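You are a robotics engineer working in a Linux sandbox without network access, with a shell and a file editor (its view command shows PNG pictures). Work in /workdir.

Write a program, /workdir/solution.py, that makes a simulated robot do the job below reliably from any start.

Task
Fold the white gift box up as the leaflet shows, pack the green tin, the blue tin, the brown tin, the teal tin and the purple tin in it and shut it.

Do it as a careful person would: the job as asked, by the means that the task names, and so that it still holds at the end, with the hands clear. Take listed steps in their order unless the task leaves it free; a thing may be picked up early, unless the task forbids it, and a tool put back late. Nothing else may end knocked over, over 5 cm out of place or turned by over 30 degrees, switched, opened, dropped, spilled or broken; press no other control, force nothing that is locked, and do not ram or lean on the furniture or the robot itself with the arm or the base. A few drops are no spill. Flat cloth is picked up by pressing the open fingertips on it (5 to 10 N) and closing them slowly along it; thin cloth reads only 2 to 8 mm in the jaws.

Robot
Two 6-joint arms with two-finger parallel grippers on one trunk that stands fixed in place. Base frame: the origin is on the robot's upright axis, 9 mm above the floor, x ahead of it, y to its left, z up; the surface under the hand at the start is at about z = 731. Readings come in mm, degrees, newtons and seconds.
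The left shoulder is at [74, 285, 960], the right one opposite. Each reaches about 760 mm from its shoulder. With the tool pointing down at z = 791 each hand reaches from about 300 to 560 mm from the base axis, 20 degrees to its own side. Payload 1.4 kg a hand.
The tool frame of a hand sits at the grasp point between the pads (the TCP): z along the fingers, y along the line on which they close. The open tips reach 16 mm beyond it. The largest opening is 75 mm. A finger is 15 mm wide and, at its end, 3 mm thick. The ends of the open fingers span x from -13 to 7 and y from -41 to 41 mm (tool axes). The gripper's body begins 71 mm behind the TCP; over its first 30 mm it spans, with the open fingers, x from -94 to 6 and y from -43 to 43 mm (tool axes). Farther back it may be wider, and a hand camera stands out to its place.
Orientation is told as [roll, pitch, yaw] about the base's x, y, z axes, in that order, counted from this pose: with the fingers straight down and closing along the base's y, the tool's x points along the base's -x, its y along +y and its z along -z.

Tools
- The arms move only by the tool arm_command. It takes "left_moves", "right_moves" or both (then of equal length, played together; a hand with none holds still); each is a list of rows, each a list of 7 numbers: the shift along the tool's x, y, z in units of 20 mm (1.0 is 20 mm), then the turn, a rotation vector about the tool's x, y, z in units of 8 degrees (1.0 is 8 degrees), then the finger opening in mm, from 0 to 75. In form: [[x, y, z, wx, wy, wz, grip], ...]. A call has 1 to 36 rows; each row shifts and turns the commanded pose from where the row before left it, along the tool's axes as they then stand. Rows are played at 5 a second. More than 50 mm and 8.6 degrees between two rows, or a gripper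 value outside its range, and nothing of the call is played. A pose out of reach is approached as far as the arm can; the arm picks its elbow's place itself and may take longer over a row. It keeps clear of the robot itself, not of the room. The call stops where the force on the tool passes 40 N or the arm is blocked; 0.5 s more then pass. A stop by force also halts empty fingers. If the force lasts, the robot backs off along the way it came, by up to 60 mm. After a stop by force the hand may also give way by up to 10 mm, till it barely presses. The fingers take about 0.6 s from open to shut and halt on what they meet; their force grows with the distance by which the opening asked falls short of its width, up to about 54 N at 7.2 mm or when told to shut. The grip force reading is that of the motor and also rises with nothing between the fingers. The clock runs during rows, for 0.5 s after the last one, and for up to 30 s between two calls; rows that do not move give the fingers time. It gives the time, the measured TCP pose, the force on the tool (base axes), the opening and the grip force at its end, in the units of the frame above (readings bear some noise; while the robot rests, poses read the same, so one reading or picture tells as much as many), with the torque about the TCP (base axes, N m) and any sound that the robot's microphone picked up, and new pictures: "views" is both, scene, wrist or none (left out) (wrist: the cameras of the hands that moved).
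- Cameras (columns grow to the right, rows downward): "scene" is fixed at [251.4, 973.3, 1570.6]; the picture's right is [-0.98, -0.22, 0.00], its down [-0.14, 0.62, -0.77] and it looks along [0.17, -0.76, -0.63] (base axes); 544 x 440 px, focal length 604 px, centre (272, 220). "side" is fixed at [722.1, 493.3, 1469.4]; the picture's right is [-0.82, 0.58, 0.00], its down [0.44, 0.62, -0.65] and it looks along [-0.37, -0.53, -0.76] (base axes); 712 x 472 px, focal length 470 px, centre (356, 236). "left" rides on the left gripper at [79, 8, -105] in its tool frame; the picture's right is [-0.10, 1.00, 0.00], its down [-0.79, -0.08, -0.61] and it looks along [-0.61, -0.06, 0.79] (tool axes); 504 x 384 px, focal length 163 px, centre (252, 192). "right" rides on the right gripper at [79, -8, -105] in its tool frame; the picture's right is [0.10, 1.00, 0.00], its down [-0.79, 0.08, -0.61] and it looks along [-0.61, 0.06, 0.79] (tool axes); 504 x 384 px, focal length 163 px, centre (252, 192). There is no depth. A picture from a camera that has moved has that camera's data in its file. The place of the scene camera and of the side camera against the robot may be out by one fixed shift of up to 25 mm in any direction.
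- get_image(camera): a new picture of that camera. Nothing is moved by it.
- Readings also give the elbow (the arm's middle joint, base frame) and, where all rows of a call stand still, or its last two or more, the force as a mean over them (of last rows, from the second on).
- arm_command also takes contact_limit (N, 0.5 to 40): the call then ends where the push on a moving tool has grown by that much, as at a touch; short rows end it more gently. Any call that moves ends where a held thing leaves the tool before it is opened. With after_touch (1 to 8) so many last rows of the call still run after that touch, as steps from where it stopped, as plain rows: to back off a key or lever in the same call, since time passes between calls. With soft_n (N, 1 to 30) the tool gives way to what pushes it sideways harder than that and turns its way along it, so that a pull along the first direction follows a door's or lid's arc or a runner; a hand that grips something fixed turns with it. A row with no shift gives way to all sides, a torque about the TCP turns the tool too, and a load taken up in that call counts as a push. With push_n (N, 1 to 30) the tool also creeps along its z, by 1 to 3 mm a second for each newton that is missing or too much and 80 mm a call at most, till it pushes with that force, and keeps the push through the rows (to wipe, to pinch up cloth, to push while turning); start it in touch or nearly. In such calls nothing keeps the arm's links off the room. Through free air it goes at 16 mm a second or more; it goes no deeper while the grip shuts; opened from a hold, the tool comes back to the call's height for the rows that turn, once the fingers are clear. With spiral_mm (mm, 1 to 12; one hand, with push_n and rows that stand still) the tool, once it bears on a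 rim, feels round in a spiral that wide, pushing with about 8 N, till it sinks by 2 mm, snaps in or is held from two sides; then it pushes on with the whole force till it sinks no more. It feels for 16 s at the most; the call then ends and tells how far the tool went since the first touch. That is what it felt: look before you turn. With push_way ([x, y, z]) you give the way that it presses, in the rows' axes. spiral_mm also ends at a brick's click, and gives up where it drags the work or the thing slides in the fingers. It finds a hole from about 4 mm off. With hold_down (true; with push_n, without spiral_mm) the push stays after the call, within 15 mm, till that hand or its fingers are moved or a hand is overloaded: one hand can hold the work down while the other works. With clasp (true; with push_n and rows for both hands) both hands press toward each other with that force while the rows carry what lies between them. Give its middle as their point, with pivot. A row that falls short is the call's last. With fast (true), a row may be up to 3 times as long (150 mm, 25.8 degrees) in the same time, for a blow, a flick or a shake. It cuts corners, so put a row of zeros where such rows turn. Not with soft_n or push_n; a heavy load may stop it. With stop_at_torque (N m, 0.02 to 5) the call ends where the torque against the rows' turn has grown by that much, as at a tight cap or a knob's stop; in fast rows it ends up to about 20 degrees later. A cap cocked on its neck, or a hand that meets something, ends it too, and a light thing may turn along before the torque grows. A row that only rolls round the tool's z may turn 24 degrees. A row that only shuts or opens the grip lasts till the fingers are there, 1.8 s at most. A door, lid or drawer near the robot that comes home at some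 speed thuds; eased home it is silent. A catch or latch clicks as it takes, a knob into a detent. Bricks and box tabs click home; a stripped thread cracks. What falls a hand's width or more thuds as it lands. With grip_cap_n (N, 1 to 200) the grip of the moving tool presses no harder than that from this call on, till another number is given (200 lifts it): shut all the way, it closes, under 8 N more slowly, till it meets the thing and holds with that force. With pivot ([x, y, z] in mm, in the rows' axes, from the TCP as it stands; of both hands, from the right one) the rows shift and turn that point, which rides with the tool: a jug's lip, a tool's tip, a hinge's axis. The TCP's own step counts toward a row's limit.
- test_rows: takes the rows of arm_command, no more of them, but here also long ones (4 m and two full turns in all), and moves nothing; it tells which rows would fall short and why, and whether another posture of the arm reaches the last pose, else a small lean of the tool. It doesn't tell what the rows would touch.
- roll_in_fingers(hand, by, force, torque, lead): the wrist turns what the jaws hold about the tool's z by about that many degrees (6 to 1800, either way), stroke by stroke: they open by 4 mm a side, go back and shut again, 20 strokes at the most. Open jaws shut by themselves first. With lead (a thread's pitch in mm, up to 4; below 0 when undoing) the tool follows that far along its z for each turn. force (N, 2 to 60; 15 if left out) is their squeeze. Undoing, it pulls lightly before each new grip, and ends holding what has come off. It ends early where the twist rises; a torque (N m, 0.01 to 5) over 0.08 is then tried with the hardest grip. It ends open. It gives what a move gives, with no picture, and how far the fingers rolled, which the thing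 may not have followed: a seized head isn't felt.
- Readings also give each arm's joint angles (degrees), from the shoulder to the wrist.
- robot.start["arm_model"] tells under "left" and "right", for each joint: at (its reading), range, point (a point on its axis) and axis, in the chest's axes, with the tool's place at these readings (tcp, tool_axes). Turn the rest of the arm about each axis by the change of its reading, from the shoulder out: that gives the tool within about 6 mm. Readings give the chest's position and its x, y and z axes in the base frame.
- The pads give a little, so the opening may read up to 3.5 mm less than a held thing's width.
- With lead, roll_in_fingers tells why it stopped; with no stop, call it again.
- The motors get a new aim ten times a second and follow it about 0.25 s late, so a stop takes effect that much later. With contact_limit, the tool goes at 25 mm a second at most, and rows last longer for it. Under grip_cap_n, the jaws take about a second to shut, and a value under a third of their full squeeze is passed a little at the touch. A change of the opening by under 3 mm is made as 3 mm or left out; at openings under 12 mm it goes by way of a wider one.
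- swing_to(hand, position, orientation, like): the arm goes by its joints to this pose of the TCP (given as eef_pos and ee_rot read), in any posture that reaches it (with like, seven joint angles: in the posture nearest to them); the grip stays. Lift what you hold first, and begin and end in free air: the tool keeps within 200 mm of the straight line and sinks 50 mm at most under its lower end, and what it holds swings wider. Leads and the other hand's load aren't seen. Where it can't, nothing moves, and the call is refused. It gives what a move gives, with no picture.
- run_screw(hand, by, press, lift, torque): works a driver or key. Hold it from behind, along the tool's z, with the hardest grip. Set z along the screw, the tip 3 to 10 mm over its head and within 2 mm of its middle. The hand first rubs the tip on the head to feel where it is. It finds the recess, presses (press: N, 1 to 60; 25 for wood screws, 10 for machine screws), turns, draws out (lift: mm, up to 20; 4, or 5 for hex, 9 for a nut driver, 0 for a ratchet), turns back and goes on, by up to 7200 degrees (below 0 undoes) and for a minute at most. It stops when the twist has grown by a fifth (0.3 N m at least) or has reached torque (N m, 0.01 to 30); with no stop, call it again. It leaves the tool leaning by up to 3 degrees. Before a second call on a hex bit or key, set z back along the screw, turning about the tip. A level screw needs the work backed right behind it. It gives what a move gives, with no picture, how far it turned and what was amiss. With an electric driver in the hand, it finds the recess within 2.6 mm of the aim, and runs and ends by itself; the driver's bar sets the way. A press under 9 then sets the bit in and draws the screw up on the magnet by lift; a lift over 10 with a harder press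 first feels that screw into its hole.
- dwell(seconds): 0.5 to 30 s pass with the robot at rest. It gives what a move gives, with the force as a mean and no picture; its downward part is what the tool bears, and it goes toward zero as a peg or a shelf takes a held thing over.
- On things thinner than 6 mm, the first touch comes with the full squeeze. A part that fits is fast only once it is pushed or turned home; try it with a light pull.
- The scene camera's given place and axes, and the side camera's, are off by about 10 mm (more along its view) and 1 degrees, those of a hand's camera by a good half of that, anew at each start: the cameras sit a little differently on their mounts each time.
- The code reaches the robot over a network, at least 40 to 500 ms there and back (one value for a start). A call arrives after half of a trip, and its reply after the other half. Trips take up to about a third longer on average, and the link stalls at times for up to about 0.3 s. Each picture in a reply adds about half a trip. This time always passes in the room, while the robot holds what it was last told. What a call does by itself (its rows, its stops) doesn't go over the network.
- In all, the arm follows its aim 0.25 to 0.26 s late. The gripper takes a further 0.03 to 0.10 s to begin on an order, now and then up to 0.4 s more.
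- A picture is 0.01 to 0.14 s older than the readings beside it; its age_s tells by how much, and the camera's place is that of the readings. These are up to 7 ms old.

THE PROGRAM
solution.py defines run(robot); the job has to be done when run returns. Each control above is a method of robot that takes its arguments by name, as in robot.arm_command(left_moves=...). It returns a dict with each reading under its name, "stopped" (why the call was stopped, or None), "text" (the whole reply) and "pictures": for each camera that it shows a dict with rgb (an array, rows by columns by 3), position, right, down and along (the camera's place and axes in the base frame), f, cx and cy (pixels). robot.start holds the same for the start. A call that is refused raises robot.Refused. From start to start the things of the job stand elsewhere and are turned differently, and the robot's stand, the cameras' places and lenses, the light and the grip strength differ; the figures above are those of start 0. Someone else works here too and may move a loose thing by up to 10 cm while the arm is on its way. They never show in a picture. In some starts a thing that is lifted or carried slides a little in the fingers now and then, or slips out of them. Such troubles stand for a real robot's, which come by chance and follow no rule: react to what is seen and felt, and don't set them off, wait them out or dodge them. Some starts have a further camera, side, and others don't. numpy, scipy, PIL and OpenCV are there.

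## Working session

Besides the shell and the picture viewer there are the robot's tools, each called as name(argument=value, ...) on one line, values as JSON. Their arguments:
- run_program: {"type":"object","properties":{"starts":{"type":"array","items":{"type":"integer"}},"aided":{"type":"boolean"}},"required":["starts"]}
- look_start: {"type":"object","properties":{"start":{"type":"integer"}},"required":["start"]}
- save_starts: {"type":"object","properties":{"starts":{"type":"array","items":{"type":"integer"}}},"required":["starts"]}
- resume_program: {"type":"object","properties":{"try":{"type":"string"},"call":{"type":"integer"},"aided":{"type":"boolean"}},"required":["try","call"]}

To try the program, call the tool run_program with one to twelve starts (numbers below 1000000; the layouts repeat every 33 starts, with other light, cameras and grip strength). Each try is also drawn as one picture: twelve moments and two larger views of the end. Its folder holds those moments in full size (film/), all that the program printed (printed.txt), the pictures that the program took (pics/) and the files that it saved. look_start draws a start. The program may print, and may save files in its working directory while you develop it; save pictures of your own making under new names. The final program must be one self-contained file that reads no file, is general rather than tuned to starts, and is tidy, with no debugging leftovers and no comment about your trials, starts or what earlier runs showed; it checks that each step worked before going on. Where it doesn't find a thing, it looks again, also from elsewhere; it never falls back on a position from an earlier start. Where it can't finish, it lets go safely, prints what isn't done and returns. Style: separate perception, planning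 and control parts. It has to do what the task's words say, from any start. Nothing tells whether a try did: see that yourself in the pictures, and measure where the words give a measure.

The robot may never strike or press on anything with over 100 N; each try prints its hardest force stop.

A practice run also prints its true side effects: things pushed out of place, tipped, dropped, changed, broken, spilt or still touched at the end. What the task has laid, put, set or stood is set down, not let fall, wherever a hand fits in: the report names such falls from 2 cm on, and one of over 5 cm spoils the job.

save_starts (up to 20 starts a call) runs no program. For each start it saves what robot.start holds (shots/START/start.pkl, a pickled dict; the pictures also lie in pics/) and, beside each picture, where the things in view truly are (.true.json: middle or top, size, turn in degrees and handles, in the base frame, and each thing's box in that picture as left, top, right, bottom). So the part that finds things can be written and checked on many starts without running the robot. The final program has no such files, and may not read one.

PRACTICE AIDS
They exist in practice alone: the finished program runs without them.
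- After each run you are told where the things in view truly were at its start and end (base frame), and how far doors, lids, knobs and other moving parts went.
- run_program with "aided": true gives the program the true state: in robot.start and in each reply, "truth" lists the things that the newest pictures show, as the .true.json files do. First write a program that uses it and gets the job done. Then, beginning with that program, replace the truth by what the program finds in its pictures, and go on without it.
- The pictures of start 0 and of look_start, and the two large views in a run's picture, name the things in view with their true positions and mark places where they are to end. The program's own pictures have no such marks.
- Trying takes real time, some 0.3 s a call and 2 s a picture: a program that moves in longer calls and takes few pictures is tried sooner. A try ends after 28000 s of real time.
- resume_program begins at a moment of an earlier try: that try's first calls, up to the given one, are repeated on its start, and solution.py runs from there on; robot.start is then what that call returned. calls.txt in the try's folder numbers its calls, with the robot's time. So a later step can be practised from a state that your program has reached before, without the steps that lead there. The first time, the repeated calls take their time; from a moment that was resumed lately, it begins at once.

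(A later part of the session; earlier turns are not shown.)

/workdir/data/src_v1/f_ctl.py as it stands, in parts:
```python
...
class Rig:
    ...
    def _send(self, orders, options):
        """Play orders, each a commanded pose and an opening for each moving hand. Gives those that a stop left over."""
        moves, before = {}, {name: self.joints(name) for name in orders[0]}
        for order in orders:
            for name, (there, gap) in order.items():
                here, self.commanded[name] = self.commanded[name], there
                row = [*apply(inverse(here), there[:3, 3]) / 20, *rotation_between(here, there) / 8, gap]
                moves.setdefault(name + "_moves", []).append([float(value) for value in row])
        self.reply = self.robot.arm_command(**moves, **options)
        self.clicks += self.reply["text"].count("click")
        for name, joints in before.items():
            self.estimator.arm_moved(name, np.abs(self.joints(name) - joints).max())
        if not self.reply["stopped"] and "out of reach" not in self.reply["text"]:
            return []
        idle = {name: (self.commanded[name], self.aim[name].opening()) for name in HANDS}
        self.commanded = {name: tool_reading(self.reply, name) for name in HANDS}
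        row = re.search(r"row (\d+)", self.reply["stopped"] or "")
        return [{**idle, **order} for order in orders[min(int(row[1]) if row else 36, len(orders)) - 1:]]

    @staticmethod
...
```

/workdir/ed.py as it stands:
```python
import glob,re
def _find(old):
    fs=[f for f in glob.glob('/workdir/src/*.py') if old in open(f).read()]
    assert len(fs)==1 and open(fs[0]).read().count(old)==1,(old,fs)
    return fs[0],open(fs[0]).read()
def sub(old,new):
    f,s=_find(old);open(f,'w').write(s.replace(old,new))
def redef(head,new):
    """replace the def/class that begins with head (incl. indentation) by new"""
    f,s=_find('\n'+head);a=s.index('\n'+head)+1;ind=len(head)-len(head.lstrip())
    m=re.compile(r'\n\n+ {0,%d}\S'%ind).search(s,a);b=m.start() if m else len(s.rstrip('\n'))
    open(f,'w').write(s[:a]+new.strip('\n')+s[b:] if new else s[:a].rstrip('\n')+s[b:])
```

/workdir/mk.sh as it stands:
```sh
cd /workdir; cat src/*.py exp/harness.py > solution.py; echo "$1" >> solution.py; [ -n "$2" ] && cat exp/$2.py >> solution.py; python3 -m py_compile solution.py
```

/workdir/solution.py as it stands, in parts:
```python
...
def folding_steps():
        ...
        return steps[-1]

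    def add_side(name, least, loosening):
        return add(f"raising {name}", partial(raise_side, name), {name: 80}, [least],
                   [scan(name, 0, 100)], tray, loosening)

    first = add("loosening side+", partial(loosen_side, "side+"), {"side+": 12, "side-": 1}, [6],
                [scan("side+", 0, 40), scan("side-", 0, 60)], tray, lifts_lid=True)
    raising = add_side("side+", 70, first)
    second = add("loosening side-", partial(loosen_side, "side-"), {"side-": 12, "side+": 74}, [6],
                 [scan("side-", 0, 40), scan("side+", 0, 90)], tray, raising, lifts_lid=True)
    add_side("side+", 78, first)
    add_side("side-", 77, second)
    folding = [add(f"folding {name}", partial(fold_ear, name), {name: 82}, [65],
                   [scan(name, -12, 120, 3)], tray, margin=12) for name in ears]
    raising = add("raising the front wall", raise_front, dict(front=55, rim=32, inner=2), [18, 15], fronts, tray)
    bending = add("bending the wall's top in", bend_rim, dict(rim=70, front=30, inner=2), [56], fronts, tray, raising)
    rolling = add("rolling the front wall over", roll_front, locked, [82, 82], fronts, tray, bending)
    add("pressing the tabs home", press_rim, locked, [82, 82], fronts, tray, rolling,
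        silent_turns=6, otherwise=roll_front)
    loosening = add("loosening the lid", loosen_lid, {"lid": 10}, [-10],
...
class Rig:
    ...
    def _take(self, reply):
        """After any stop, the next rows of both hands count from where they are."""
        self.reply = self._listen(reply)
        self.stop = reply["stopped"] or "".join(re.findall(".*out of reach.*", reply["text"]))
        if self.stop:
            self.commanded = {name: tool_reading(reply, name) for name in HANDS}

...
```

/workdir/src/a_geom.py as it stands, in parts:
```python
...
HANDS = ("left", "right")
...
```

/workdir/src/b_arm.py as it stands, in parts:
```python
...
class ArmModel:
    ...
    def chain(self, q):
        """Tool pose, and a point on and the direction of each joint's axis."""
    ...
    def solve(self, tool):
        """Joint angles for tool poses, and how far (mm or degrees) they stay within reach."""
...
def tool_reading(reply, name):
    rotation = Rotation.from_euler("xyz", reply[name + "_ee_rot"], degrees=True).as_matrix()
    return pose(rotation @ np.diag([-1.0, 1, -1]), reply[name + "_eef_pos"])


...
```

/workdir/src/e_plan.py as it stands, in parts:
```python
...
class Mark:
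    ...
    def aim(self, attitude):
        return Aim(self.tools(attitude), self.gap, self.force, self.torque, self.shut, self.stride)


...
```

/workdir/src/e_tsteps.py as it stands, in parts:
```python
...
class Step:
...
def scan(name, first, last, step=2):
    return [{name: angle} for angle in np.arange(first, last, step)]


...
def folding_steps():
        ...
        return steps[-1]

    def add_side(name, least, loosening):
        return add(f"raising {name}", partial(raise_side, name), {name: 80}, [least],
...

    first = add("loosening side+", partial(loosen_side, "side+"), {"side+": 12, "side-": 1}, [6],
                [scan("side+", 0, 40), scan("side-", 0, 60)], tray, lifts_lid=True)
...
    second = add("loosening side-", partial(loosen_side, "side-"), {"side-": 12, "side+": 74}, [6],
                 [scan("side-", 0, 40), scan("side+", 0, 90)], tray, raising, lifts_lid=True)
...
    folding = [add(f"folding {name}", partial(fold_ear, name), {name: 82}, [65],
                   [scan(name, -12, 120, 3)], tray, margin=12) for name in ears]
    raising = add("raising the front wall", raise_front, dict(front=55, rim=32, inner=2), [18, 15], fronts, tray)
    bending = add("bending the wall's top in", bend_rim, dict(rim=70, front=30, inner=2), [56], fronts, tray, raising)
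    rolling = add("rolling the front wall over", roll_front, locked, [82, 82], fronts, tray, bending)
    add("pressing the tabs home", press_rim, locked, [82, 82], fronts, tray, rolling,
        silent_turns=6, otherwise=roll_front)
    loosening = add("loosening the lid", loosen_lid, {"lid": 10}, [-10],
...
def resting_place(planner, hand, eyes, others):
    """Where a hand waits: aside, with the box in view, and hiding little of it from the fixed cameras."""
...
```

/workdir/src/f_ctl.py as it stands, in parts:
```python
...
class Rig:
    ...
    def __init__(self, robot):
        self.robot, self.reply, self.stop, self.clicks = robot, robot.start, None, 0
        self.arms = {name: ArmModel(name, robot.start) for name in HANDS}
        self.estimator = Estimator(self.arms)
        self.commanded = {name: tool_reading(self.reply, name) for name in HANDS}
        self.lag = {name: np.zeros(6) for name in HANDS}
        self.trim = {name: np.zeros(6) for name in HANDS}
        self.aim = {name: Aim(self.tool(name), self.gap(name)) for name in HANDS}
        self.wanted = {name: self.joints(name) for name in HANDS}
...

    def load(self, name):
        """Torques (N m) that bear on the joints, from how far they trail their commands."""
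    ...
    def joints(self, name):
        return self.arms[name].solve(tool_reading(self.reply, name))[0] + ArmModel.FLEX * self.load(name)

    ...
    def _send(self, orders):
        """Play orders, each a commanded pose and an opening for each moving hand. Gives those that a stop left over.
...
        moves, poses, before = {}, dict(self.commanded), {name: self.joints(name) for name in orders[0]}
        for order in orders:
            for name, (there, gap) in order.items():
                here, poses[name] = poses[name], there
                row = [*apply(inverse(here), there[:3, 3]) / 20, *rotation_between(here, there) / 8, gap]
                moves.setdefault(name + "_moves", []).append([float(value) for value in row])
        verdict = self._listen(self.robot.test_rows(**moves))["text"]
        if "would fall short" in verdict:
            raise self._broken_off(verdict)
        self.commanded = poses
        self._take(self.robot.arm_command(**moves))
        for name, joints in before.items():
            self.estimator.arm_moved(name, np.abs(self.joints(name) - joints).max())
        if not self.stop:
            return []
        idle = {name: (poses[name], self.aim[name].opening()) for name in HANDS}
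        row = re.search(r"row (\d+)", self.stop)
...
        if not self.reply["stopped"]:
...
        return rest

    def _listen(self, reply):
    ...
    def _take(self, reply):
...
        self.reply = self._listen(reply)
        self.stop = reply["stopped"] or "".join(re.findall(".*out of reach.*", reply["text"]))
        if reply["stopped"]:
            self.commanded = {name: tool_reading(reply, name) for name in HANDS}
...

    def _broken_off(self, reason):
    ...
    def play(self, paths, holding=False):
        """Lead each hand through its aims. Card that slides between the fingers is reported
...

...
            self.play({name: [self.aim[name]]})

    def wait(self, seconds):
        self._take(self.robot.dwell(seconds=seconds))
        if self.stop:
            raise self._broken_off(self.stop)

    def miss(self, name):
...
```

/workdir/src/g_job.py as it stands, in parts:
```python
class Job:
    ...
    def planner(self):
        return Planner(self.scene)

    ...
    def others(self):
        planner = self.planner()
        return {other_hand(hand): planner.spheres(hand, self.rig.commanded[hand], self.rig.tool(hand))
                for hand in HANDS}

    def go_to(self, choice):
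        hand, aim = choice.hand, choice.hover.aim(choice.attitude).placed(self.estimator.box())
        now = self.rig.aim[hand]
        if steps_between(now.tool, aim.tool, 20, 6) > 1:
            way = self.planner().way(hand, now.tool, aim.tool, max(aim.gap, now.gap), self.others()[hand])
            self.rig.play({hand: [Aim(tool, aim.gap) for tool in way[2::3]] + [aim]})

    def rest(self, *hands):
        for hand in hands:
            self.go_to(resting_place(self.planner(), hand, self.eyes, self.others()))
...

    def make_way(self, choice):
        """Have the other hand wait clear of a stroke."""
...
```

```bash
cd /workdir && diff -rq src src_bak_131; cat > /tmp/e.py <<'E'
exec(open('/workdir/ed.py').read())
sub('''        self.wanted = {name: self.joints(name) for name in HANDS}

''','''        self.wanted = {name: self.joints(name) for name in HANDS}
        self.adrift = set()

''')
sub('''        return [{**idle, **order} for order in orders[min(int(row[1]) if row else 36, len(orders)) - 1:]]
''','''        rest = [{**idle, **order} for order in orders[min(int(row[1]) if row else 36, len(orders)) - 1:]]
        if not self.reply["stopped"]:
            self.commanded = {name: there for name, (there, _) in rest[0].items()}
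            self.adrift.update(orders[0])
        return rest
''')
sub('''        """Play orders, each a commanded pose and an opening for each moving hand. Gives those that a stop left over."""
''','''        """Play orders, each a commanded pose and an opening for each moving hand. Gives those that a stop left over.
        A row that is out of reach ends the call and leaves the commands only roughly at that row."""
''')
sub('''        """After any stop, the next rows of both hands count from where they are."""
''','''        """After a stop, the next rows of both hands count from where they are."""
''')
sub('''        if self.stop:
            self.commanded = {name: tool_reading(reply, name) for name in HANDS}
''','''        if reply["stopped"]:
            self.commanded = {name: tool_reading(reply, name) for name in HANDS}
            self.adrift.clear()
''')
sub('''    def wait(self, seconds):
''','''    def take_bearings(self, name):
        """A free hand trails its command by friction alone, which tells a command that is only roughly known."""
        if name in self.adrift:
            self.adrift.remove(name)
            arm = self.arms[name]
            read = arm.solve(tool_reading(self.reply, name))[0]
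            self.commanded[name] = arm.chain(read + arm.FRICTION * self.lag[name])[0]
            self.play({name: [self.aim[name]]})

    def wait(self, seconds):
''')
sub('''            self.go_to(resting_place(self.planner(), hand, self.eyes, self.others()))

''','''            self.go_to(resting_place(self.planner(), hand, self.eyes, self.others()))
            self.rig.take_bearings(hand)

''')
sub('''                   [scan(name, 0, 100)], tray, loosening)
''','''                   [scan(name, 0, 100)], tray, loosening, margin=4)
''')
sub('add_side("side+", 70, first)','add_side("side+", 66, first)')
sub('add_side("side+", 78, first)','add_side("side+", 74, first)')
sub('add_side("side-", 77, second)','add_side("side-", 73, second)')
E
python3 /tmp/e.py && cat exp/harness.py
```

```text
import time,pickle,traceback,copy
NOSIDE=0;RESUME=None;UNTIL=99;AID=False;STEPS=0;CHECKS=999
np.set_printoptions(suppress=True,precision=1,linewidth=200)
TN={'left side':'side-','right side':'side+','left front ear':'front ear-','right front ear':'front ear+','left back ear':'back ear-','right back ear':'back ear+','front wall':'front','wall top':'rim','inner wall':'inner','back wall':'back','lid':'lid','left lid wing':'wing-','right lid wing':'wing+','lid flap':'flap'}
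def f0(v): return '['+' '.join(f'{x:.0f}' for x in v)+']'
def fpr(c):
    e=Rotation.from_matrix(c.marks[-1].swing@c.attitude@np.diag([-1.,1,-1])).as_euler('ZXY',degrees=True)
    return f'{c.hand[0]}{f0(c.marks[0].point[:2])}({e[0]:.0f},{-e[2]:.0f},{e[1]:.0f})'+''.join(f' {k}={v:.0f}' for k,v in c.least.items() if v<1)
class Spy:
    def __init__(s,robot):
        s.r=robot;s.start=dict(robot.start);s.start['pictures']={k:v for k,v in s.start['pictures'].items() if not(NOSIDE and k=='side')};s.Refused=robot.Refused;s.n=0;s.calls=[];s.ang={};s.tins=[];s.place=None;s.take(robot.start)
    def take(s,r):
        if r.get('truth'): s.tins=[t['centre'] for t in r['truth'] if t['name']=='tin']
        for t in r.get('truth',[]):
            if t['name']=='white gift box': s.place=vec(*t['centre'][:2],t['foot_top_z'][0],t['yaw']);s.tilt=t['tilt']
            elif 'now' in t and t['name'][15:] in TN: s.ang[TN[t['name'][15:]]]=t['now']
    def __getattr__(s,k):
        def f(**kw):
            if k=='test_rows':
                r=s.r.test_rows(**kw);s.n+=1;s.tr=r['text'];'heard' in s.tr and print('   !! test_rows',s.n,s.tr[-80:]);return r
            r=getattr(s.r,k)(**kw);s.n+=1;s.take(r);s.calls.append((s.n,k,kw,{a:b for a,b in r.items() if a!='pictures'}))
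            extra=[l for l in r['text'].split('\n') if not l.startswith(('stops so','left_','right_','time_s','chest','left joints allow','right joints allow','taken','head pan')) and 'so far' not in l]
            if extra: print('   !!',s.n,[e.replace('hand out of reach, approached as far as the arm can','OOR')[:110] for e in extra])
            return r
        return f
class Stop(Exception): pass
def pack_view(v): return dict(name=v.name,png=cv2.imencode('.png',v.rgb)[1],pic={k:x for k,x in v.picture.items() if k!='rgb'},joints=v.joints,gaps=v.gaps,**v.dev)
_vi=View.__init__
def _vinit(s,name,picture,*a): _vi(s,name,picture,*a);s.picture=picture
View.__init__=_vinit
def pick_ck(st):
    cks=[pickle.load(open('/workdir/runs/%s/%s.ck'%r,'rb')) for r in (RESUME if isinstance(RESUME,list) else [RESUME])]
    return min(cks,key=lambda c:abs(c['rig']['reply']['time_s']-st['time_s'])/20+sum(np.abs(np.subtract(c['rig']['reply'][k],st[k])).sum() for k in ('left_eef_pos','right_eef_pos')))
CH=36;_send=Rig._send
def _chunked(s,orders):
    for i in range(0,len(orders),CH):
        rest=_send(s,orders[i:i+CH])
        if CH<36:
            h=TRACED[0];E=s.estimator;B=E.box();sp=s.robot
            T=inverse(B)@s.tool(h);ch={k:v for k,v in sp.ang.items() if abs(v-SHOWN.get(k,0))>.6};SHOWN.update(ch)
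            print('      ',sp.n,*[apply(T,finger_spot(d,s.gap(h),6)).round(1) for d in (-1,1)],'F'+f0(-s.force(h)@B[:3,:3]),*[f'{k}={v:.0f}' for k,v in ch.items()])
        if rest: return rest+orders[i+CH:]
    return []
Rig._send=_chunked
BOTH=0;FS='';FINE=0;TRACED=[0];SHOWN={}
class DevJob(Job):
    def __init__(s,robot):
        s.spy=Spy(robot);s.ck=ck=RESUME and pick_ck(robot.start);s.shots=[];s.checks=[]
        if ck: s.spy.start=ck['start'];vars(s.spy).update(ck['spy'])
        super().__init__(s.spy);E=s.estimator;view=s.rig.view;s.at=ck['at'] if ck else -1
        def spied(camera):
            v=view(camera);v.dev=dict(n=s.spy.n,ang=dict(s.spy.ang),place=s.spy.place,tins=s.spy.tins,state=E.state.copy(),cov=E.covariance.astype('f4'),loose=dict(s.scene.loose),packed=dict(s.scene.packed),doing=s.doing,k=len(s.shots));s.shots.append(pack_view(v));return v
        s.rig.view=spied
        if ck:
            E.state,E.covariance=ck['E'];vars(s.rig).update(ck['rig']);s.rig.aim={h:Aim(**a) for h,a in ck['aim'].items()}
            B=s.scene.bench=Bench.__new__(Bench);B.frame=ck['frame'];B.distances=ndimage.distance_transform_edt(~(B._heights(ck['dist'][...,0]==0)[...,None]>5*np.arange(76)),5).astype('f4');s.scene.loose,s.scene.packed=ck['tins'];vars(s).update(ck.get('job',{}))
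    def save(s,at):
        if at>UNTIL or STEPS and at>=s.at+STEPS: raise Stop
        E=s.estimator;B=s.scene.bench
        pickle.dump(dict(at=at,start=dict(s.spy.start),spy={k:getattr(s.spy,k) for k in ('n','ang','place','tins')},E=(E.state,E.covariance),aim={h:vars(a) for h,a in s.rig.aim.items()},
            rig={k:v for k,v in vars(s.rig).items() if k not in ('robot','arms','estimator','aim','view')},frame=B.frame,dist=np.minimum(B.distances,255).round().astype('u1'),tins=(s.scene.loose,s.scene.packed),job={k:getattr(s,k) for k in ('locked',) if hasattr(s,k)}),open(f'{at}.ck','wb'))
    def report(s,tag,names=()):
        E=s.estimator;a=E.angles();t=s.spy.ang
        print(f'  {tag} #{s.spy.n} box{f0(E.part("place"))}'+(f' err{f0(E.part("place")-s.spy.place)}' if s.spy.place is not None else ''),*[f'{k}={a[k]:.0f}/{t.get(k,np.nan):.0f}' for k in a if k in names or abs(a[k]-t.get(k,a[k]))>7])
    def tins(s):
        T=np.array(s.spy.tins).reshape(-1,3);print('  tins',*[f'{c[:2]}{f0(p[:2])}'+(f'e{np.linalg.norm((T-p)[:,:2],axis=1).min():.0f}' if len(T) else '') for c,p in s.scene.loose.items()])
    def survey(s):
        if not s.ck: super().survey();s.report('survey');s.tins()
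    def fold(s,step,*a):
        if s.deep: return super().fold(step,*a)
        at=s.steps.index(step);at+=at==len(s.steps)-1
        if at>=s.at: s.save(at);print(f'{at} {step.label} #{s.spy.n}');s.deep=1;super().fold(step);s.deep=0
    deep=0
    def pack(s):
        at=len(s.steps)-1
        if at>=s.at: s.save(at);print(f'{at} pack #{s.spy.n}');s.tins();super().pack()
    def check(s,scans):
        step=next((t for t in s.steps if t.scans is scans and t.label==s.doing),s.steps[-1]);r=super().check(scans);s.report('check',step.leaves)
        for k,v in s.spy.ang.items():
            if AID and abs(s.estimator.angles()[k]-v)>(4 if k in step.leaves else 12): s.estimator.expect_angle(k,v,3)
        s.checks.append(1)
        if len(s.checks)>=CHECKS: raise Stop
        return r
    def follow(s,c,*a,**k):
        global CH
        n=s.spy.n;FEEL.clear();TRACED[0]=c.hand;CH=FINE if FINE and ('helper' in k or BOTH) and re.search(FS,s.doing) else 36
        try: super().follow(c,*a,**k)
        finally: CH=36;print('   ',fpr(c),f'#{n}',f0(c.goal) if hasattr(c,'goal') else '',*FEEL)
    def move_tin(s,c,plan):
        super().move_tin(c,plan);T=np.array(s.spy.tins).reshape(-1,3);p=s.scene.tin_places()[c]
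        print('    ',c,'packed'*(c in s.scene.packed),f0(apply(inverse(s.estimator.box()),p)),f'e{np.linalg.norm((T-p)[:,:2],axis=1).min():.0f}' if len(T) else '')
    def make_room(s,step):
        b=s.estimator.box();super().make_room(step)
        if not np.allclose(b,s.estimator.box()): s.report('moved')
_ex=Scene.examine_tin
def _examine(s,v,c):
    r=_ex(s,v,c)
    if not r or c in s.on_edge: print('     POSTURE',c,r,f0(apply(inverse(s.estimator.box()),s.tin_places()[c])),c in s.on_edge and f'az{azimuth(s.on_edge[c]):.0f} w{np.linalg.norm(s.on_edge[c]):.3f}')
    return r
Scene.examine_tin=_examine
_fe=Estimator.feel
def _feel(s,*a):
    m=_fe(s,*a);FEEL.append(f'{m:.1f}');return m
FEEL=[];Estimator.feel=_feel
_bp=better_place
def better_place(*a):
    r=_bp(*a);print('  goal',f0([*r[0][:2,3],azimuth(r[0][:3,0])]),r[1]);return r
_run=run
def run(robot):
    global Job
    jobs=[];t=time.time();c=time.process_time()
    def Job(r): jobs.append(DevJob(r));return jobs[0]
    try: _run(robot)
    except Stop: pass
    except Exception: print(traceback.format_exc()[-900:])
    j=jobs[0];import resource;print(f'END {time.time()-t:.0f}s {resource.getrusage(0).ru_maxrss//1024}M cpu {time.process_time()-c:.0f}s calls {j.spy.n} views {len(j.shots)}',vars(j.spy).get('tr','')[:50])
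    pickle.dump(j.spy.calls,open('calls.pkl','wb'));pickle.dump((dict(j.spy.start),j.shots),open('views.pkl','wb'));print(' '*3100+'.')
```

```bash
cd /workdir && for r in runs/1[12][0-9]_* runs/132_*; do [ -f $r/printed.txt ] && awk -v r=$r '/^[0-9]+ /{s=$1} /check/ && (s==1||s==3||s==4){printf "%s:%s ", s, $NF} END{print r}' $r/printed.txt; done | grep ':' | sed 's/side//g' | cut -c1-170 | tail -60
```

```text
1:+=52/52 1:+=81/81 3:+=83/82 4:-=80/82 runs/112_start165
1:+=62/62 1:+=82/82 3:+=82/81 4:ear-=-0/-7 runs/112_start170
1:+=81/81 3:+=82/82 4:-=82/81 runs/112_start172
1:+=81/81 3:+=84/82 4:-=79/81 runs/112_start173
1:+=53/53 1:+=82/82 3:+=83/82 4:-=80/82 runs/112_start174
1:+=53/54 1:+=82/81 4:-=47/49 4:-=81/83 runs/112_start177
1:+=54/53 1:+=82/82 3:+=84/81 4:-=81/81 runs/112_start180
1:+=55/55 1:+=81/81 3:+=80/80 4:-=81/81 runs/112_start184
1:+=50/51 1:+=82/81 3:+=83/82 4:-=47/48 4:-=81/82 runs/112_start189
1:+=82/81 3:+=84/81 4:-=44/47 4:-=80/82 runs/112_start194
1:+=54/52 1:+=82/81 3:+=82/81 4:-=81/82 runs/115_start201
1:+=54/53 1:+=81/82 3:+=82/81 4:-=80/82 runs/115_start202
1:+=81/81 3:+=82/81 4:-=73/82 4:-=74/84 4:-=74/84 4:-=79/84 runs/115_start204
1:+=53/53 1:+=82/82 4:-=46/48 4:-=50/53 4:-=81/82 runs/115_start209
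1:+=55/54 1:+=81/81 3:+=82/82 4:-=82/82 runs/115_start214
1:+=84/82 3:+=83/81 4:-=80/81 runs/115_start216
1:+=80/81 3:+=82/82 4:-=81/81 runs/115_start219
1:+=54/54 1:+=81/81 3:+=83/82 4:-=14/17 4:-=83/83 runs/115_start223
1:+=59/57 1:+=81/81 3:+=83/82 4:-=78/82 runs/115_start226
1:+=81/81 3:+=81/81 4:-=76/81 4:-=83/83 runs/115_start229
1:+=58/58 1:+=82/81 3:+=83/82 4:-=80/83 runs/121_start270
1:+=81/81 3:+=83/82 4:-=81/82 runs/121_start272
1:+=52/52 1:+=82/82 4:-=46/48 4:-=82/82 runs/121_start273
1:+=53/53 1:+=82/82 4:-=23/23 4:-=84/83 runs/121_start275
1:+=52/52 1:+=81/81 3:+=84/82 4:-=78/78 runs/121_start279
1:+=58/57 1:+=82/81 3:+=83/82 4:-=46/49 4:-=49/51 4:-=76/82 4:-=76/83 4:ear-=-0/-10 4:ear-=-0/-10 runs/121_start282
1:+=77/77 3:+=81/81 4:-=82/81 runs/121_start285
1:+=80/80 3:+=83/82 4:-=80/82 runs/121_start292
1:+=53/52 1:+=82/82 4:-=79/81 runs/121_start295
1:+=57/56 1:+=82/82 4:-=83/82 runs/126_start267
1:+=71/70 3:+=82/81 4:-=81/83 runs/126_start302
1:+=78/78 3:+=83/82 4:-=77/82 runs/126_start309
1:+=54/54 1:+=82/82 3:+=83/81 4:-=80/82 runs/126_start311
1:+=51/52 1:+=81/82 3:+=82/82 4:-=81/82 runs/126_start317
1:+=82/82 3:+=82/82 4:-=51/51 4:-=81/81 runs/126_start320
1:+=80/80 3:+=81/81 4:-=46/49 4:-=80/82 runs/126_start321
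1:+=58/58 1:+=82/81 3:+=83/81 4:-=79/81 runs/126_start322
1:+=52/52 1:+=82/81 3:+=83/82 4:-=76/81 4:-=82/83 runs/126_start324
1:+=65/65 1:+=82/81 3:+=82/81 4:-=76/83 4:-=75/84 4:ear-=-0/-16 4:-=74/84 4:-=74/84 4:ear-=-0/-8 4:ear-=-0/-8 runs/126_start327
1:+=55/56 1:+=81/81 3:+=84/83 4:-=45/48 4:-=82/82 runs/132_start331
1:+=51/52 1:+=82/81 3:+=84/82 4:-=76/82 4:-=82/84 runs/132_start335
1:+=12/13 1:+=82/82 4:-=21/21 4:-=85/84 runs/132_start341
1:+=52/52 1:+=81/81 3:+=82/82 4:-=80/81 runs/132_start343
1:+=53/52 1:+=81/81 3:+=81/80 4:-=82/82 runs/132_start346
1:+=55/56 1:+=81/82 3:+=81/81 4:-=83/82 runs/132_start349
1:+=51/51 1:+=81/81 3:+=82/81 4:-=76/81 4:-=77/83 4:-=74/83 4:-=81/83 runs/132_start352
1:+=58/58 1:+=81/82 3:+=83/82 4:-=82/82 runs/132_start356
1:+=73/72 3:+=82/81 4:-=79/80 runs/132_start360
1:+=82/82 4:-=85/84 runs/132_start366
```

```bash
cd /workdir && cat > /tmp/e.py <<'E'
exec(open('/workdir/ed.py').read())
sub('add_side("side-", 73, second)','add_side("side-", 71, second)')
E
python3 /tmp/e.py; diff -r src src_bak_131; ./mk.sh "RESUME=[('132_start352',4)];STEPS=2
_fs=folding_steps
def folding_steps():
    s=_fs();s[4].least={'side-':77};s[4].margin=0;return s"
```

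```text
diff -r src/e_tsteps.py src_bak_131/e_tsteps.py
54c54
<                    [scan(name, 0, 100)], tray, loosening, margin=4)
---
>                    [scan(name, 0, 100)], tray, loosening)
58c58
<     raising = add_side("side+", 66, first)
---
>     raising = add_side("side+", 70, first)
61,62c61,62
<     add_side("side+", 74, first)
<     add_side("side-", 71, second)
---
>     add_side("side+", 78, first)
>     add_side("side-", 77, second)
diff -r src/f_ctl.py src_bak_131/f_ctl.py
18d17
<         self.adrift = set()
57,58c56
<         """Play orders, each a commanded pose and an opening for each moving hand. Gives those that a stop left over.
<         A row that is out of reach ends the call and leaves the commands only roughly at that row."""
---
>         """Play orders, each a commanded pose and an opening for each moving hand. Gives those that a stop left over."""
76,80c74
<         rest = [{**idle, **order} for order in orders[min(int(row[1]) if row else 36, len(orders)) - 1:]]
<         if not self.reply["stopped"]:
<             self.commanded = {name: there for name, (there, _) in rest[0].items()}
<             self.adrift.update(orders[0])
<         return rest
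---
>         return [{**idle, **order} for order in orders[min(int(row[1]) if row else 36, len(orders)) - 1:]]
87c81
<         """After a stop, the next rows of both hands count from where they are."""
---
>         """After any stop, the next rows of both hands count from where they are."""
90c84
<         if reply["stopped"]:
---
>         if self.stop:
92d85
<             self.adrift.clear()
131,139d123
< 
<     def take_bearings(self, name):
<         """A free hand trails its command by friction alone, which tells a command that is only roughly known."""
<         if name in self.adrift:
<             self.adrift.remove(name)
<             arm = self.arms[name]
<             read = arm.solve(tool_reading(self.reply, name))[0]
<             self.commanded[name] = arm.chain(read + arm.FRICTION * self.lag[name])[0]
<             self.play({name: [self.aim[name]]})
diff -r src/g_job.py src_bak_131/g_job.py
104d103
<             self.rig.take_bearings(hand)
```

resume_program(try="132_start352", call=269, aided=true)

```text
start 352: the program ran to its end; ended at 1047 s after 235 calls; force stops 0; side effects: none; picture: runs/133_start352/film.png
truly, at the start (base frame, mm): white gift box middle [322.0, 139.0, 737.0], turned 1.0 degrees; tin middle [240.0, -118.0, 749.0], turned -93.0 degrees; white gift box inside top [322.0, 141.0, 739.0], turned 1.0 degrees; tin middle [351.0, -114.0, 749.0], turned -90.0 degrees; tin middle [485.0, -83.0, 749.0], turned -74.0 degrees; tin middle [601.0, -118.0, 749.0], turned 95.0 degrees; tin middle [555.0, 6.0, 749.0], turned 65.0 degrees; white gift box right side middle [436.0, 140.0, 737.0], turned to 0.0 degrees (shut 90.0, open 0.0); white gift box back wall middle [321.0, 257.0, 737.0], turned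 to -0.0 degrees (shut 90.0, open 0.0); white gift box right back ear middle [434.0, 258.0, 737.0], turned to 0.0 degrees (shut 90.0, open 0.0); white gift box front wall middle [324.0, 21.0, 737.0], turned to -0.0 degrees (shut 90.0, open 0.0); white gift box right front ear middle [437.0, 20.0, 737.0], turned to 0.0 degrees (shut 90.0, open 0.0); white gift box left side middle [209.0, 138.0, 737.0], turned to 0.0 degrees (shut 90.0, open 0.0); white gift box wall top middle [324.0, -4.0, 737.0], turned to 0.0 degrees (shut 90.0, open 0.0); white gift box inner wall middle [324.0, -29.0, 737.0], turned to 0.0 degrees (shut 90.0, open 0.0); white gift box left back ear middle [208.0, 255.0, 737.0], turned to 0.0 degrees (shut 90.0, open 0.0)
truly, at the end (base frame, mm): white gift box middle [428.0, 69.0, 737.0], turned 7.0 degrees; tin middle [240.0, -118.0, 749.0], turned -93.0 degrees; white gift box inside top [428.0, 71.0, 739.0], turned 7.0 degrees; tin middle [306.0, -191.0, 749.0], turned -90.0 degrees; tin middle [540.0, -152.0, 749.0], turned -74.0 degrees; tin middle [601.0, -118.0, 749.0], turned 95.0 degrees; tin middle [559.0, 7.0, 749.0], turned 64.0 degrees; driftwood stick middle [338.0, -321.0, 744.0], turned -88.0 degrees; driftwood stick middle [399.0, -331.0, 744.0], turned -87.0 degrees; white gift box left lid wing middle [298.0, 290.0, 738.0], turned to 1.3 degrees (shut 90.0, open 0.0); driftwood stick middle [457.0, -300.0, 744.0], turned -83.0 degrees; white gift box lid middle [401.0, 299.0, 738.0], turned to -0.9 degrees (shut 90.0, open 0.0); white gift box left back ear middle [320.0, 175.0, 758.0], turned to -1.4 degrees (shut 90.0, open 0.0); white gift box lid flap middle [389.0, 407.0, 738.0], turned to 0.4 degrees (shut 90.0, open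 0.0); stone tree base middle [480.0, -504.0, 865.0], turned -85.0 degrees; driftwood stick middle [519.0, -330.0, 744.0], turned -91.0 degrees
truly, parts that move: white gift box right side turns from 90 (shut) to 0 (open) degrees: 0 at the start, 0 to 136.6 on the way, 77.2 at the end; white gift box back wall turns from 90 (shut) to 0 (open) degrees: -0 at the start, -0 to 15.8 on the way, 1 at the end; white gift box right back ear turns from 90 (shut) to 0 (open) degrees: 0 at the start, -4.6 to 0.1 on the way, -1.3 at the end; white gift box front wall turns from 90 (shut) to 0 (open) degrees: -0 at the start, -0.2 to 2.4 on the way, 0.3 at the end; white gift box right front ear turns from 90 (shut) to 0 (open) degrees: 0 at the start, -4.7 to 140.5 on the way, 83.2 at the end; white gift box left side turns from 90 (shut) to 0 (open) degrees: 0 at the start, 0 to 138.8 on the way, 82.8 at the end; white gift box wall top turns from 90 (shut) to 0 (open) degrees: 0 at the start, -0.1 to 0 on the way, 0 at the end; white gift box inner wall turns from 90 (shut) to 0 (open) degrees: 0 at the start, 0 to 0.1 on the way, 0.1 at the end
                                                                                                                                                                                                                                                                                                                                                                                                                                                                                                                                                                                                                                                                                                                                                                                                                                                                                                                                                                                                                                                                                                                                                                                                                                                                                        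                                                                                                                                                                                                                                                                                                                                                                                                                                                                                                                                                                                                                                                                                                                                                                                                                                                                                                                                                                                                                                                                                                                                                                                                                                                                                                          .
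```

```bash
cd /workdir && cut -c1-220 runs/133*/printed.txt
```

```text
4 raising side- #269
    r[48 -60](120,34,-0) #272  -2.3
    l[-149 0](-90,42,6) #279  0.7
  check #300 box[378 62 735 5] err[-3 -5 -1 -1] side-=76/82
    l[62 0](-40,20,0) #303  -0.2
    r[-117 -60](90,42,-6) #310 
  check #335 box[378 62 735 5] err[-3 -5 -1 -1] side-=76/83
    r[62 0](60,20,0) #338  0.1
   !! 349 ['left OOR: row 11 (row 11: the arm would meet the other arm; short by 5.0 mm and 0.0 degrees)']
    l[-117 60](-90,30,6) #345 
raising side-: left hand out of reach, approached as far as the arm can: row 11 (row 11: the arm would meet the other arm; short by 5.0 mm and 0.0 degrees)
  check #369 box[386 63 735 6] err[-4 -5 -1 -0] side-=77/83
    l[62 60](-40,34,0) #372  -1.1
    r[-117 0](90,30,-6) #379 
  check #402 box[387 64 735 6] err[-4 -4 -1 -0] side-=77/83
  goal [427 64 6] []
    r[0 -165](90,-0,0) #408  0.7 0.3
    r[0 -165](90,-0,0) #428  0.8 0.5
  moved #440 box[425 64 735 6] err[-4 -5 -1 -1]
    r[62 0](40,34,0) #445  -1.1
    l[-116 60](-90,42,6) #452 
  check #477 box[424 65 735 6] err[-4 -4 -1 -1] side-=80/83
5 folding front ear+ #477
    l[0 115](60,-0,0) #480  0.7
    r[108 -132](-90,-15,0) #487 
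  check #504 box[424 64 735 6] err[-4 -5 -1 -1] front ear+=81/83
END 376s 299M cpu 48s calls 504 views 48 every row is in reach
                                                                                                                                                                                                                            
```

```bash
cd /workdir && rm -rf src_bak_133 && cp -r src src_bak_133 && ./mk.sh && df -h . | tail -1
```

```text
/dev/vda        252G   33G   49G  41% /
```

run_program(starts=[370,371,373,380,381,391,392,396,398,400], aided=true)

```text
start 370: the program ran to its end; ended at 2872 s after 1376 calls; force stops 0; side effects: none; picture: runs/134_start370/film.png
truly, at the start (base frame, mm): white gift box middle [283.0, 291.0, 737.0], turned 39.0 degrees; tin middle [454.0, 31.0, 749.0], turned -42.0 degrees; white gift box inside top [282.0, 293.0, 739.0], turned 39.0 degrees; tin middle [514.0, 105.0, 749.0], turned -102.0 degrees; tin middle [548.0, 229.0, 749.0], turned 88.0 degrees; tin middle [673.0, 274.0, 749.0], turned 92.0 degrees; tin middle [654.0, 425.0, 749.0], turned 179.0 degrees; white gift box right side middle [372.0, 362.0, 737.0], turned to 0.0 degrees (shut 90.0, open 0.0); white gift box right back ear middle [298.0, 454.0, 737.0], turned to 0.0 degrees (shut 90.0, open 0.0); white gift box left front ear middle [270.0, 127.0, 737.0], turned to 0.0 degrees (shut 90.0, open 0.0); white gift box back wall middle [209.0, 384.0, 737.0], turned to -0.0 degrees (shut 90.0, open 0.0); white gift box right front ear middle [447.0, 268.0, 737.0], turned to 0.0 degrees (shut 90.0, open 0.0); white gift box front wall middle [357.0, 199.0, 737.0], turned to -0.0 degrees (shut 90.0, open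 0.0); white gift box wall top middle [373.0, 180.0, 737.0], turned to 0.0 degrees (shut 90.0, open 0.0); white gift box left side middle [195.0, 221.0, 737.0], turned to 0.0 degrees (shut 90.0, open 0.0); white gift box inner wall middle [388.0, 161.0, 737.0], turned to 0.0 degrees (shut 90.0, open 0.0)
truly, at the end (base frame, mm): leaflet middle [436.0, 632.0, 868.0], turned -40.0 degrees; white gift box back wall middle [411.0, 188.0, 759.0], turned to 87.2 degrees (shut 90.0, open 0.0); white gift box right back ear middle [477.0, 196.0, 759.0], turned to 89.3 degrees (shut 90.0, open 0.0); white gift box lid middle [428.0, 99.0, 777.0], turned to 94.8 degrees (shut 90.0, open 0.0); white gift box left lid wing middle [343.0, 80.0, 760.0], turned to 90.2 degrees (shut 90.0, open 0.0); white gift box left side middle [339.0, 75.0, 759.0], turned to 89.5 degrees (shut 90.0, open 0.0); white gift box right lid wing middle [513.0, 113.0, 760.0], turned to 92.2 degrees (shut 90.0, open 0.0); white gift box right side middle [519.0, 109.0, 759.0], turned to 89.5 degrees (shut 90.0, open 0.0)
truly, parts that move: white gift box right side turns from 90 (shut) to 0 (open) degrees: 0 at the start, 0 to 136.8 on the way, 89.5 at the end; white gift box right back ear turns from 90 (shut) to 0 (open) degrees: 0 at the start, -3.7 to 137.8 on the way, 89.3 at the end; white gift box left front ear turns from 90 (shut) to 0 (open) degrees: 0 at the start, -1.1 to 134.7 on the way, 89.5 at the end; white gift box back wall turns from 90 (shut) to 0 (open) degrees: -0 at the start, -0.1 to 90.6 on the way, 87.2 at the end; white gift box right front ear turns from 90 (shut) to 0 (open) degrees: 0 at the start, -3.5 to 141.4 on the way, 89.5 at the end; white gift box front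 wall turns from 90 (shut) to 0 (open) degrees: -0 at the start, -0 to 90.7 on the way, 89.4 at the end; white gift box wall top turns from 90 (shut) to 0 (open) degrees: 0 at the start, -0.2 to 113.7 on the way, 81.1 at the end; white gift box left side turns from 90 (shut) to 0 (open) degrees: 0 at the start, 0 to 139.8 on the way, 89.5 at the end
                                                                                                                                                                                                                                                                                                                                                                                                                                                                                                                                                                                                                                                                                                                                                                                                                                                                                                                                                                                                                                                                                                                                                                                                                                                                                                                                                                                                                                                                                                                                                                                                                                                                                                                                                                                                                                                                                                                                                                                                                                                                                                                                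                                                                                                                                                                                                                                                                                                                                                                                                                                                                  .

start 371: the program ran to its end; ended at 1574 s after 904 calls; force stops 0; side effects: none; picture: runs/134_start371/film.png
truly, at the start (base frame, mm): white gift box middle [515.0, -77.0, 748.0], turned -19.0 degrees; tin middle [321.0, -196.0, 760.0], turned 57.0 degrees; white gift box inside top [515.0, -75.0, 750.0], turned -19.0 degrees; tin middle [435.0, -388.0, 760.0], turned 163.0 degrees; tin middle [562.0, -368.0, 760.0], turned -37.0 degrees; tin middle [713.0, -382.0, 760.0], turned 149.0 degrees; tin middle [772.0, -271.0, 760.0], turned 76.0 degrees; white gift box left side middle [407.0, -41.0, 748.0], turned to 0.0 degrees (shut 90.0, open 0.0); white gift box left back ear middle [445.0, 71.0, 748.0], turned to 0.0 degrees (shut 90.0, open 0.0); white gift box inner wall middle [461.0, -236.0, 748.0], turned to 0.0 degrees (shut 90.0, open 0.0); white gift box left front ear middle [369.0, -155.0, 748.0], turned to 0.0 degrees (shut 90.0, open 0.0); white gift box wall top middle [469.0, -213.0, 748.0], turned to 0.0 degrees (shut 90.0, open 0.0); driftwood stick middle [369.0, -519.0, 756.0], turned -100.0 degrees; white gift box front wall middle [477.0, -189.0, 748.0], turned to -0.0 degrees (shut 90.0, open 0.0); driftwood stick middle [427.0, -541.0, 755.0], turned -99.0 degrees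; white gift box left lid wing middle [491.0, 178.0, 748.0], turned to 0.0 degrees (shut 90.0, open 0.0)
truly, at the end (base frame, mm): white gift box inside top [414.0, 2.0, 750.0], turned 3.0 degrees; driftwood stick middle [369.0, -519.0, 756.0], turned -100.0 degrees; driftwood stick middle [427.0, -541.0, 755.0], turned -99.0 degrees; drag knob middle [464.0, 472.0, 756.0], turned -97.0 degrees; driftwood stick middle [490.0, -523.0, 755.0], turned -95.0 degrees; white gift box wall top middle [420.0, -93.0, 792.0], turned to 86.3 degrees (shut 90.0, open 0.0); new spool middle [563.0, 460.0, 767.0], turned 173.0 degrees; white gift box front wall middle [420.0, -96.0, 770.0], turned to 89.3 degrees (shut 90.0, open 0.0); driftwood stick middle [545.0, -565.0, 756.0], turned -103.0 degrees; white gift box inner wall middle [419.0, -89.0, 771.0], turned to 92.7 degrees (shut 90.0, open 0.0); white gift box back wall middle [409.0, 98.0, 770.0], turned to 87.9 degrees (shut 90.0, open 0.0); driftwood stick middle [607.0, -552.0, 755.0], turned -96.0 degrees; white gift box left side middle [323.0, -4.0, 770.0], turned to 89.4 degrees (shut 90.0, open 0.0); stone tree base middle [470.0, -727.0, 877.0], turned -97.0 degrees; white gift box left lid wing middle [327.0, 0.0, 771.0], turned to 89.4 degrees (shut 90.0, open 0.0)
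truly, parts that move: white gift box left side turns from 90 (shut) to 0 (open) degrees: 0 at the start, 0 to 137.8 on the way, 89.4 at the end; white gift box left back ear turns from 90 (shut) to 0 (open) degrees: 0 at the start, -7.2 to 136.2 on the way, 89.4 at the end; white gift box inner wall turns from 90 (shut) to 0 (open) degrees: 0 at the start, 0 to 109 on the way, 92.7 at the end; white gift box left front ear turns from 90 (shut) to 0 (open) degrees: 0 at the start, -1.2 to 135.4 on the way, 89.5 at the end; white gift box wall top turns from 90 (shut) to 0 (open) degrees: 0 at the start, -0.1 to 112.3 on the way, 86.3 at the end; white gift box front wall turns from 90 (shut) to 0 (open) degrees: -0 at the start, -0 to 90.8 on the way, 89.3 at the end; white gift box left lid wing turns from 90 (shut) to 0 (open) degrees: 0 at the start, -0.4 to 150.8 on the way, 89.4 at the end; white gift box back wall turns from 90 (shut) to 0 (open) degrees: -0 at the start, -0 to 90.6 on the way, 87.9 at the end
                                                                                                                                                                                                                                                                                                                                                                                                                                                                                                                                                                                                                                                                                                                                                                                                                                                                                                                                                                                                                                                                                                                                                                                                                                                                                                                                                                                                                       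                                                                                                                                                                                                                                                                                                                                                                                                                                                                                                                                                                                                                                                                                                                                                                                                                                                                                                                                                                                                                                                                                                                                                                           .

start 373: the program ran to its end; ended at 2000 s after 1070 calls; force stops 1, the hardest at 40 N; side effects: none; picture: runs/134_start373/film.png
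truly, at the start (base frame, mm): white gift box middle [461.0, 123.0, 737.0], turned 27.0 degrees; tin middle [315.0, -189.0, 748.0], turned 72.0 degrees; white gift box inside top [460.0, 124.0, 738.0], turned 27.0 degrees; tin middle [347.0, -70.0, 748.0], turned 105.0 degrees; tin middle [550.0, -112.0, 748.0], turned -8.0 degrees; tin middle [627.0, -91.0, 748.0], turned -99.0 degrees; tin middle [710.0, -118.0, 748.0], turned 30.0 degrees; white gift box left side middle [361.0, 71.0, 737.0], turned to 0.0 degrees (shut 90.0, open 0.0); white gift box left back ear middle [307.0, 175.0, 737.0], turned to 0.0 degrees (shut 90.0, open 0.0); driftwood stick middle [385.0, -311.0, 744.0], turned -91.0 degrees; white gift box left front ear middle [416.0, -36.0, 737.0], turned to -0.0 degrees (shut 90.0, open 0.0); white gift box back wall middle [407.0, 228.0, 737.0], turned to -0.0 degrees (shut 90.0, open 0.0); driftwood stick middle [445.0, -324.0, 744.0], turned -90.0 degrees; driftwood stick middle [504.0, -297.0, 744.0], turned -86.0 degrees; white gift box front wall middle [515.0, 18.0, 737.0], turned to -0.0 degrees (shut 90.0, open 0.0); white gift box left lid wing middle [261.0, 283.0, 737.0], turned to 0.0 degrees (shut 90.0, open 0.0)
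truly, at the end (base frame, mm): driftwood stick middle [385.0, -311.0, 744.0], turned -91.0 degrees; driftwood stick middle [445.0, -324.0, 744.0], turned -90.0 degrees; driftwood stick middle [504.0, -297.0, 744.0], turned -86.0 degrees; stone tree base middle [516.0, -501.0, 865.0], turned -88.0 degrees; driftwood stick middle [565.0, -330.0, 744.0], turned -94.0 degrees; white gift box wall top middle [405.0, -81.0, 780.0], turned to 82.1 degrees (shut 90.0, open 0.0); drag knob middle [326.0, 683.0, 745.0], turned -88.0 degrees; white gift box back wall middle [404.0, 110.0, 758.0], turned to 87.2 degrees (shut 90.0, open 0.0); new spool middle [426.0, 686.0, 755.0], turned -178.0 degrees; white gift box front wall middle [405.0, -85.0, 758.0], turned to 89.4 degrees (shut 90.0, open 0.0); white gift box inner wall middle [405.0, -78.0, 759.0], turned to 96.8 degrees (shut 90.0, open 0.0); driftwood stick middle [625.0, -307.0, 744.0], turned -87.0 degrees; leaflet middle [716.0, 298.0, 868.0], turned -84.0 degrees; corroded spool middle [556.0, 691.0, 755.0], turned -178.0 degrees; driftwood stick middle [571.0, -654.0, 744.0], turned -83.0 degrees; white gift box lid middle [405.0, 19.0, 776.0], turned to 94.8 degrees (shut 90.0, open 0.0)
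truly, parts that move: white gift box left side turns from 90 (shut) to 0 (open) degrees: 0 at the start, 0 to 136.5 on the way, 89.6 at the end; white gift box left back ear turns from 90 (shut) to 0 (open) degrees: 0 at the start, -1.4 to 140.2 on the way, 89.3 at the end; white gift box left front ear turns from 90 (shut) to 0 (open) degrees: -0 at the start, -4.5 to 142.8 on the way, 89.5 at the end; white gift box back wall turns from 90 (shut) to 0 (open) degrees: -0 at the start, -0 to 90.6 on the way, 87.2 at the end; white gift box front wall turns from 90 (shut) to 0 (open) degrees: -0 at the start, -0.3 to 90.7 on the way, 89.4 at the end; white gift box left lid wing turns from 90 (shut) to 0 (open) degrees: 0 at the start, 0 to 155.7 on the way, 92.5 at the end; white gift box lid turns from 90 (shut) to 0 (open) degrees: 0 at the start, -2 to 94.8 on the way, 94.8 at the end; white gift box right lid wing turns from 90 (shut) to 0 (open) degrees: 0 at the start, 0 to 155.1 on the way, 92.6 at the end
                                                                                                                                                                                                                                                                                                                                                                                                                                                                                                                                                                                                                                                                                                                                                                                                                                                                                                                                                                                                                                                                                                                                                                                                                                                                                                                                                                                                                         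                                                                                                                                                                                                                                                                                                                                                                                                                                                                                                                                                                                                                                                                                                                                                                                                                                                                                                                                                                                                                                                                                                                                                                         .

start 380: the program ran to its end; ended at 1670 s after 935 calls; force stops 0; side effects: none; picture: runs/134_start380/film.png
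truly, at the start (base frame, mm): white gift box middle [397.0, 7.0, 738.0], turned 1.0 degrees; tin middle [282.0, -220.0, 750.0], turned 53.0 degrees; white gift box inside top [397.0, 8.0, 740.0], turned 1.0 degrees; tin middle [643.0, -173.0, 750.0], turned 69.0 degrees; tin middle [533.0, -191.0, 750.0], turned 82.0 degrees; tin middle [219.0, -108.0, 750.0], turned -7.0 degrees; tin middle [543.0, -335.0, 750.0], turned 13.0 degrees; white gift box left side middle [284.0, 4.0, 738.0], turned to 0.0 degrees (shut 90.0, open 0.0); white gift box left back ear middle [281.0, 121.0, 738.0], turned to 0.0 degrees (shut 90.0, open 0.0); white gift box left front ear middle [287.0, -116.0, 738.0], turned to 0.0 degrees (shut 90.0, open 0.0); white gift box back wall middle [394.0, 125.0, 738.0], turned to -0.0 degrees (shut 90.0, open 0.0); white gift box front wall middle [400.0, -112.0, 738.0], turned to -0.0 degrees (shut 90.0, open 0.0); white gift box left lid wing middle [288.0, 238.0, 738.0], turned to 0.0 degrees (shut 90.0, open 0.0); white gift box wall top middle [401.0, -136.0, 738.0], turned to 0.0 degrees (shut 90.0, open 0.0); driftwood stick middle [258.0, -418.0, 745.0], turned -101.0 degrees; white gift box inner wall middle [401.0, -161.0, 738.0], turned to 0.0 degrees (shut 90.0, open 0.0)
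truly, at the end (base frame, mm): driftwood stick middle [315.0, -442.0, 745.0], turned -100.0 degrees; driftwood stick middle [258.0, -418.0, 745.0], turned -101.0 degrees; driftwood stick middle [379.0, -426.0, 745.0], turned -96.0 degrees; drag knob middle [379.0, 570.0, 746.0], turned -98.0 degrees; new spool middle [478.0, 555.0, 757.0], turned 172.0 degrees; driftwood stick middle [433.0, -469.0, 745.0], turned -104.0 degrees; driftwood stick middle [495.0, -458.0, 745.0], turned -97.0 degrees; corroded spool middle [607.0, 536.0, 757.0], turned 172.0 degrees; stone tree base middle [353.0, -629.0, 867.0], turned -98.0 degrees; white gift box wall top middle [393.0, -63.0, 782.0], turned to 83.6 degrees (shut 90.0, open 0.0); white gift box front wall middle [394.0, -66.0, 760.0], turned to 89.3 degrees (shut 90.0, open 0.0); white gift box inner wall middle [393.0, -59.0, 761.0], turned to 95.4 degrees (shut 90.0, open 0.0); white gift box back wall middle [384.0, 128.0, 760.0], turned to 87.5 degrees (shut 90.0, open 0.0); leaflet middle [614.0, -668.0, 870.0], turned -98.0 degrees
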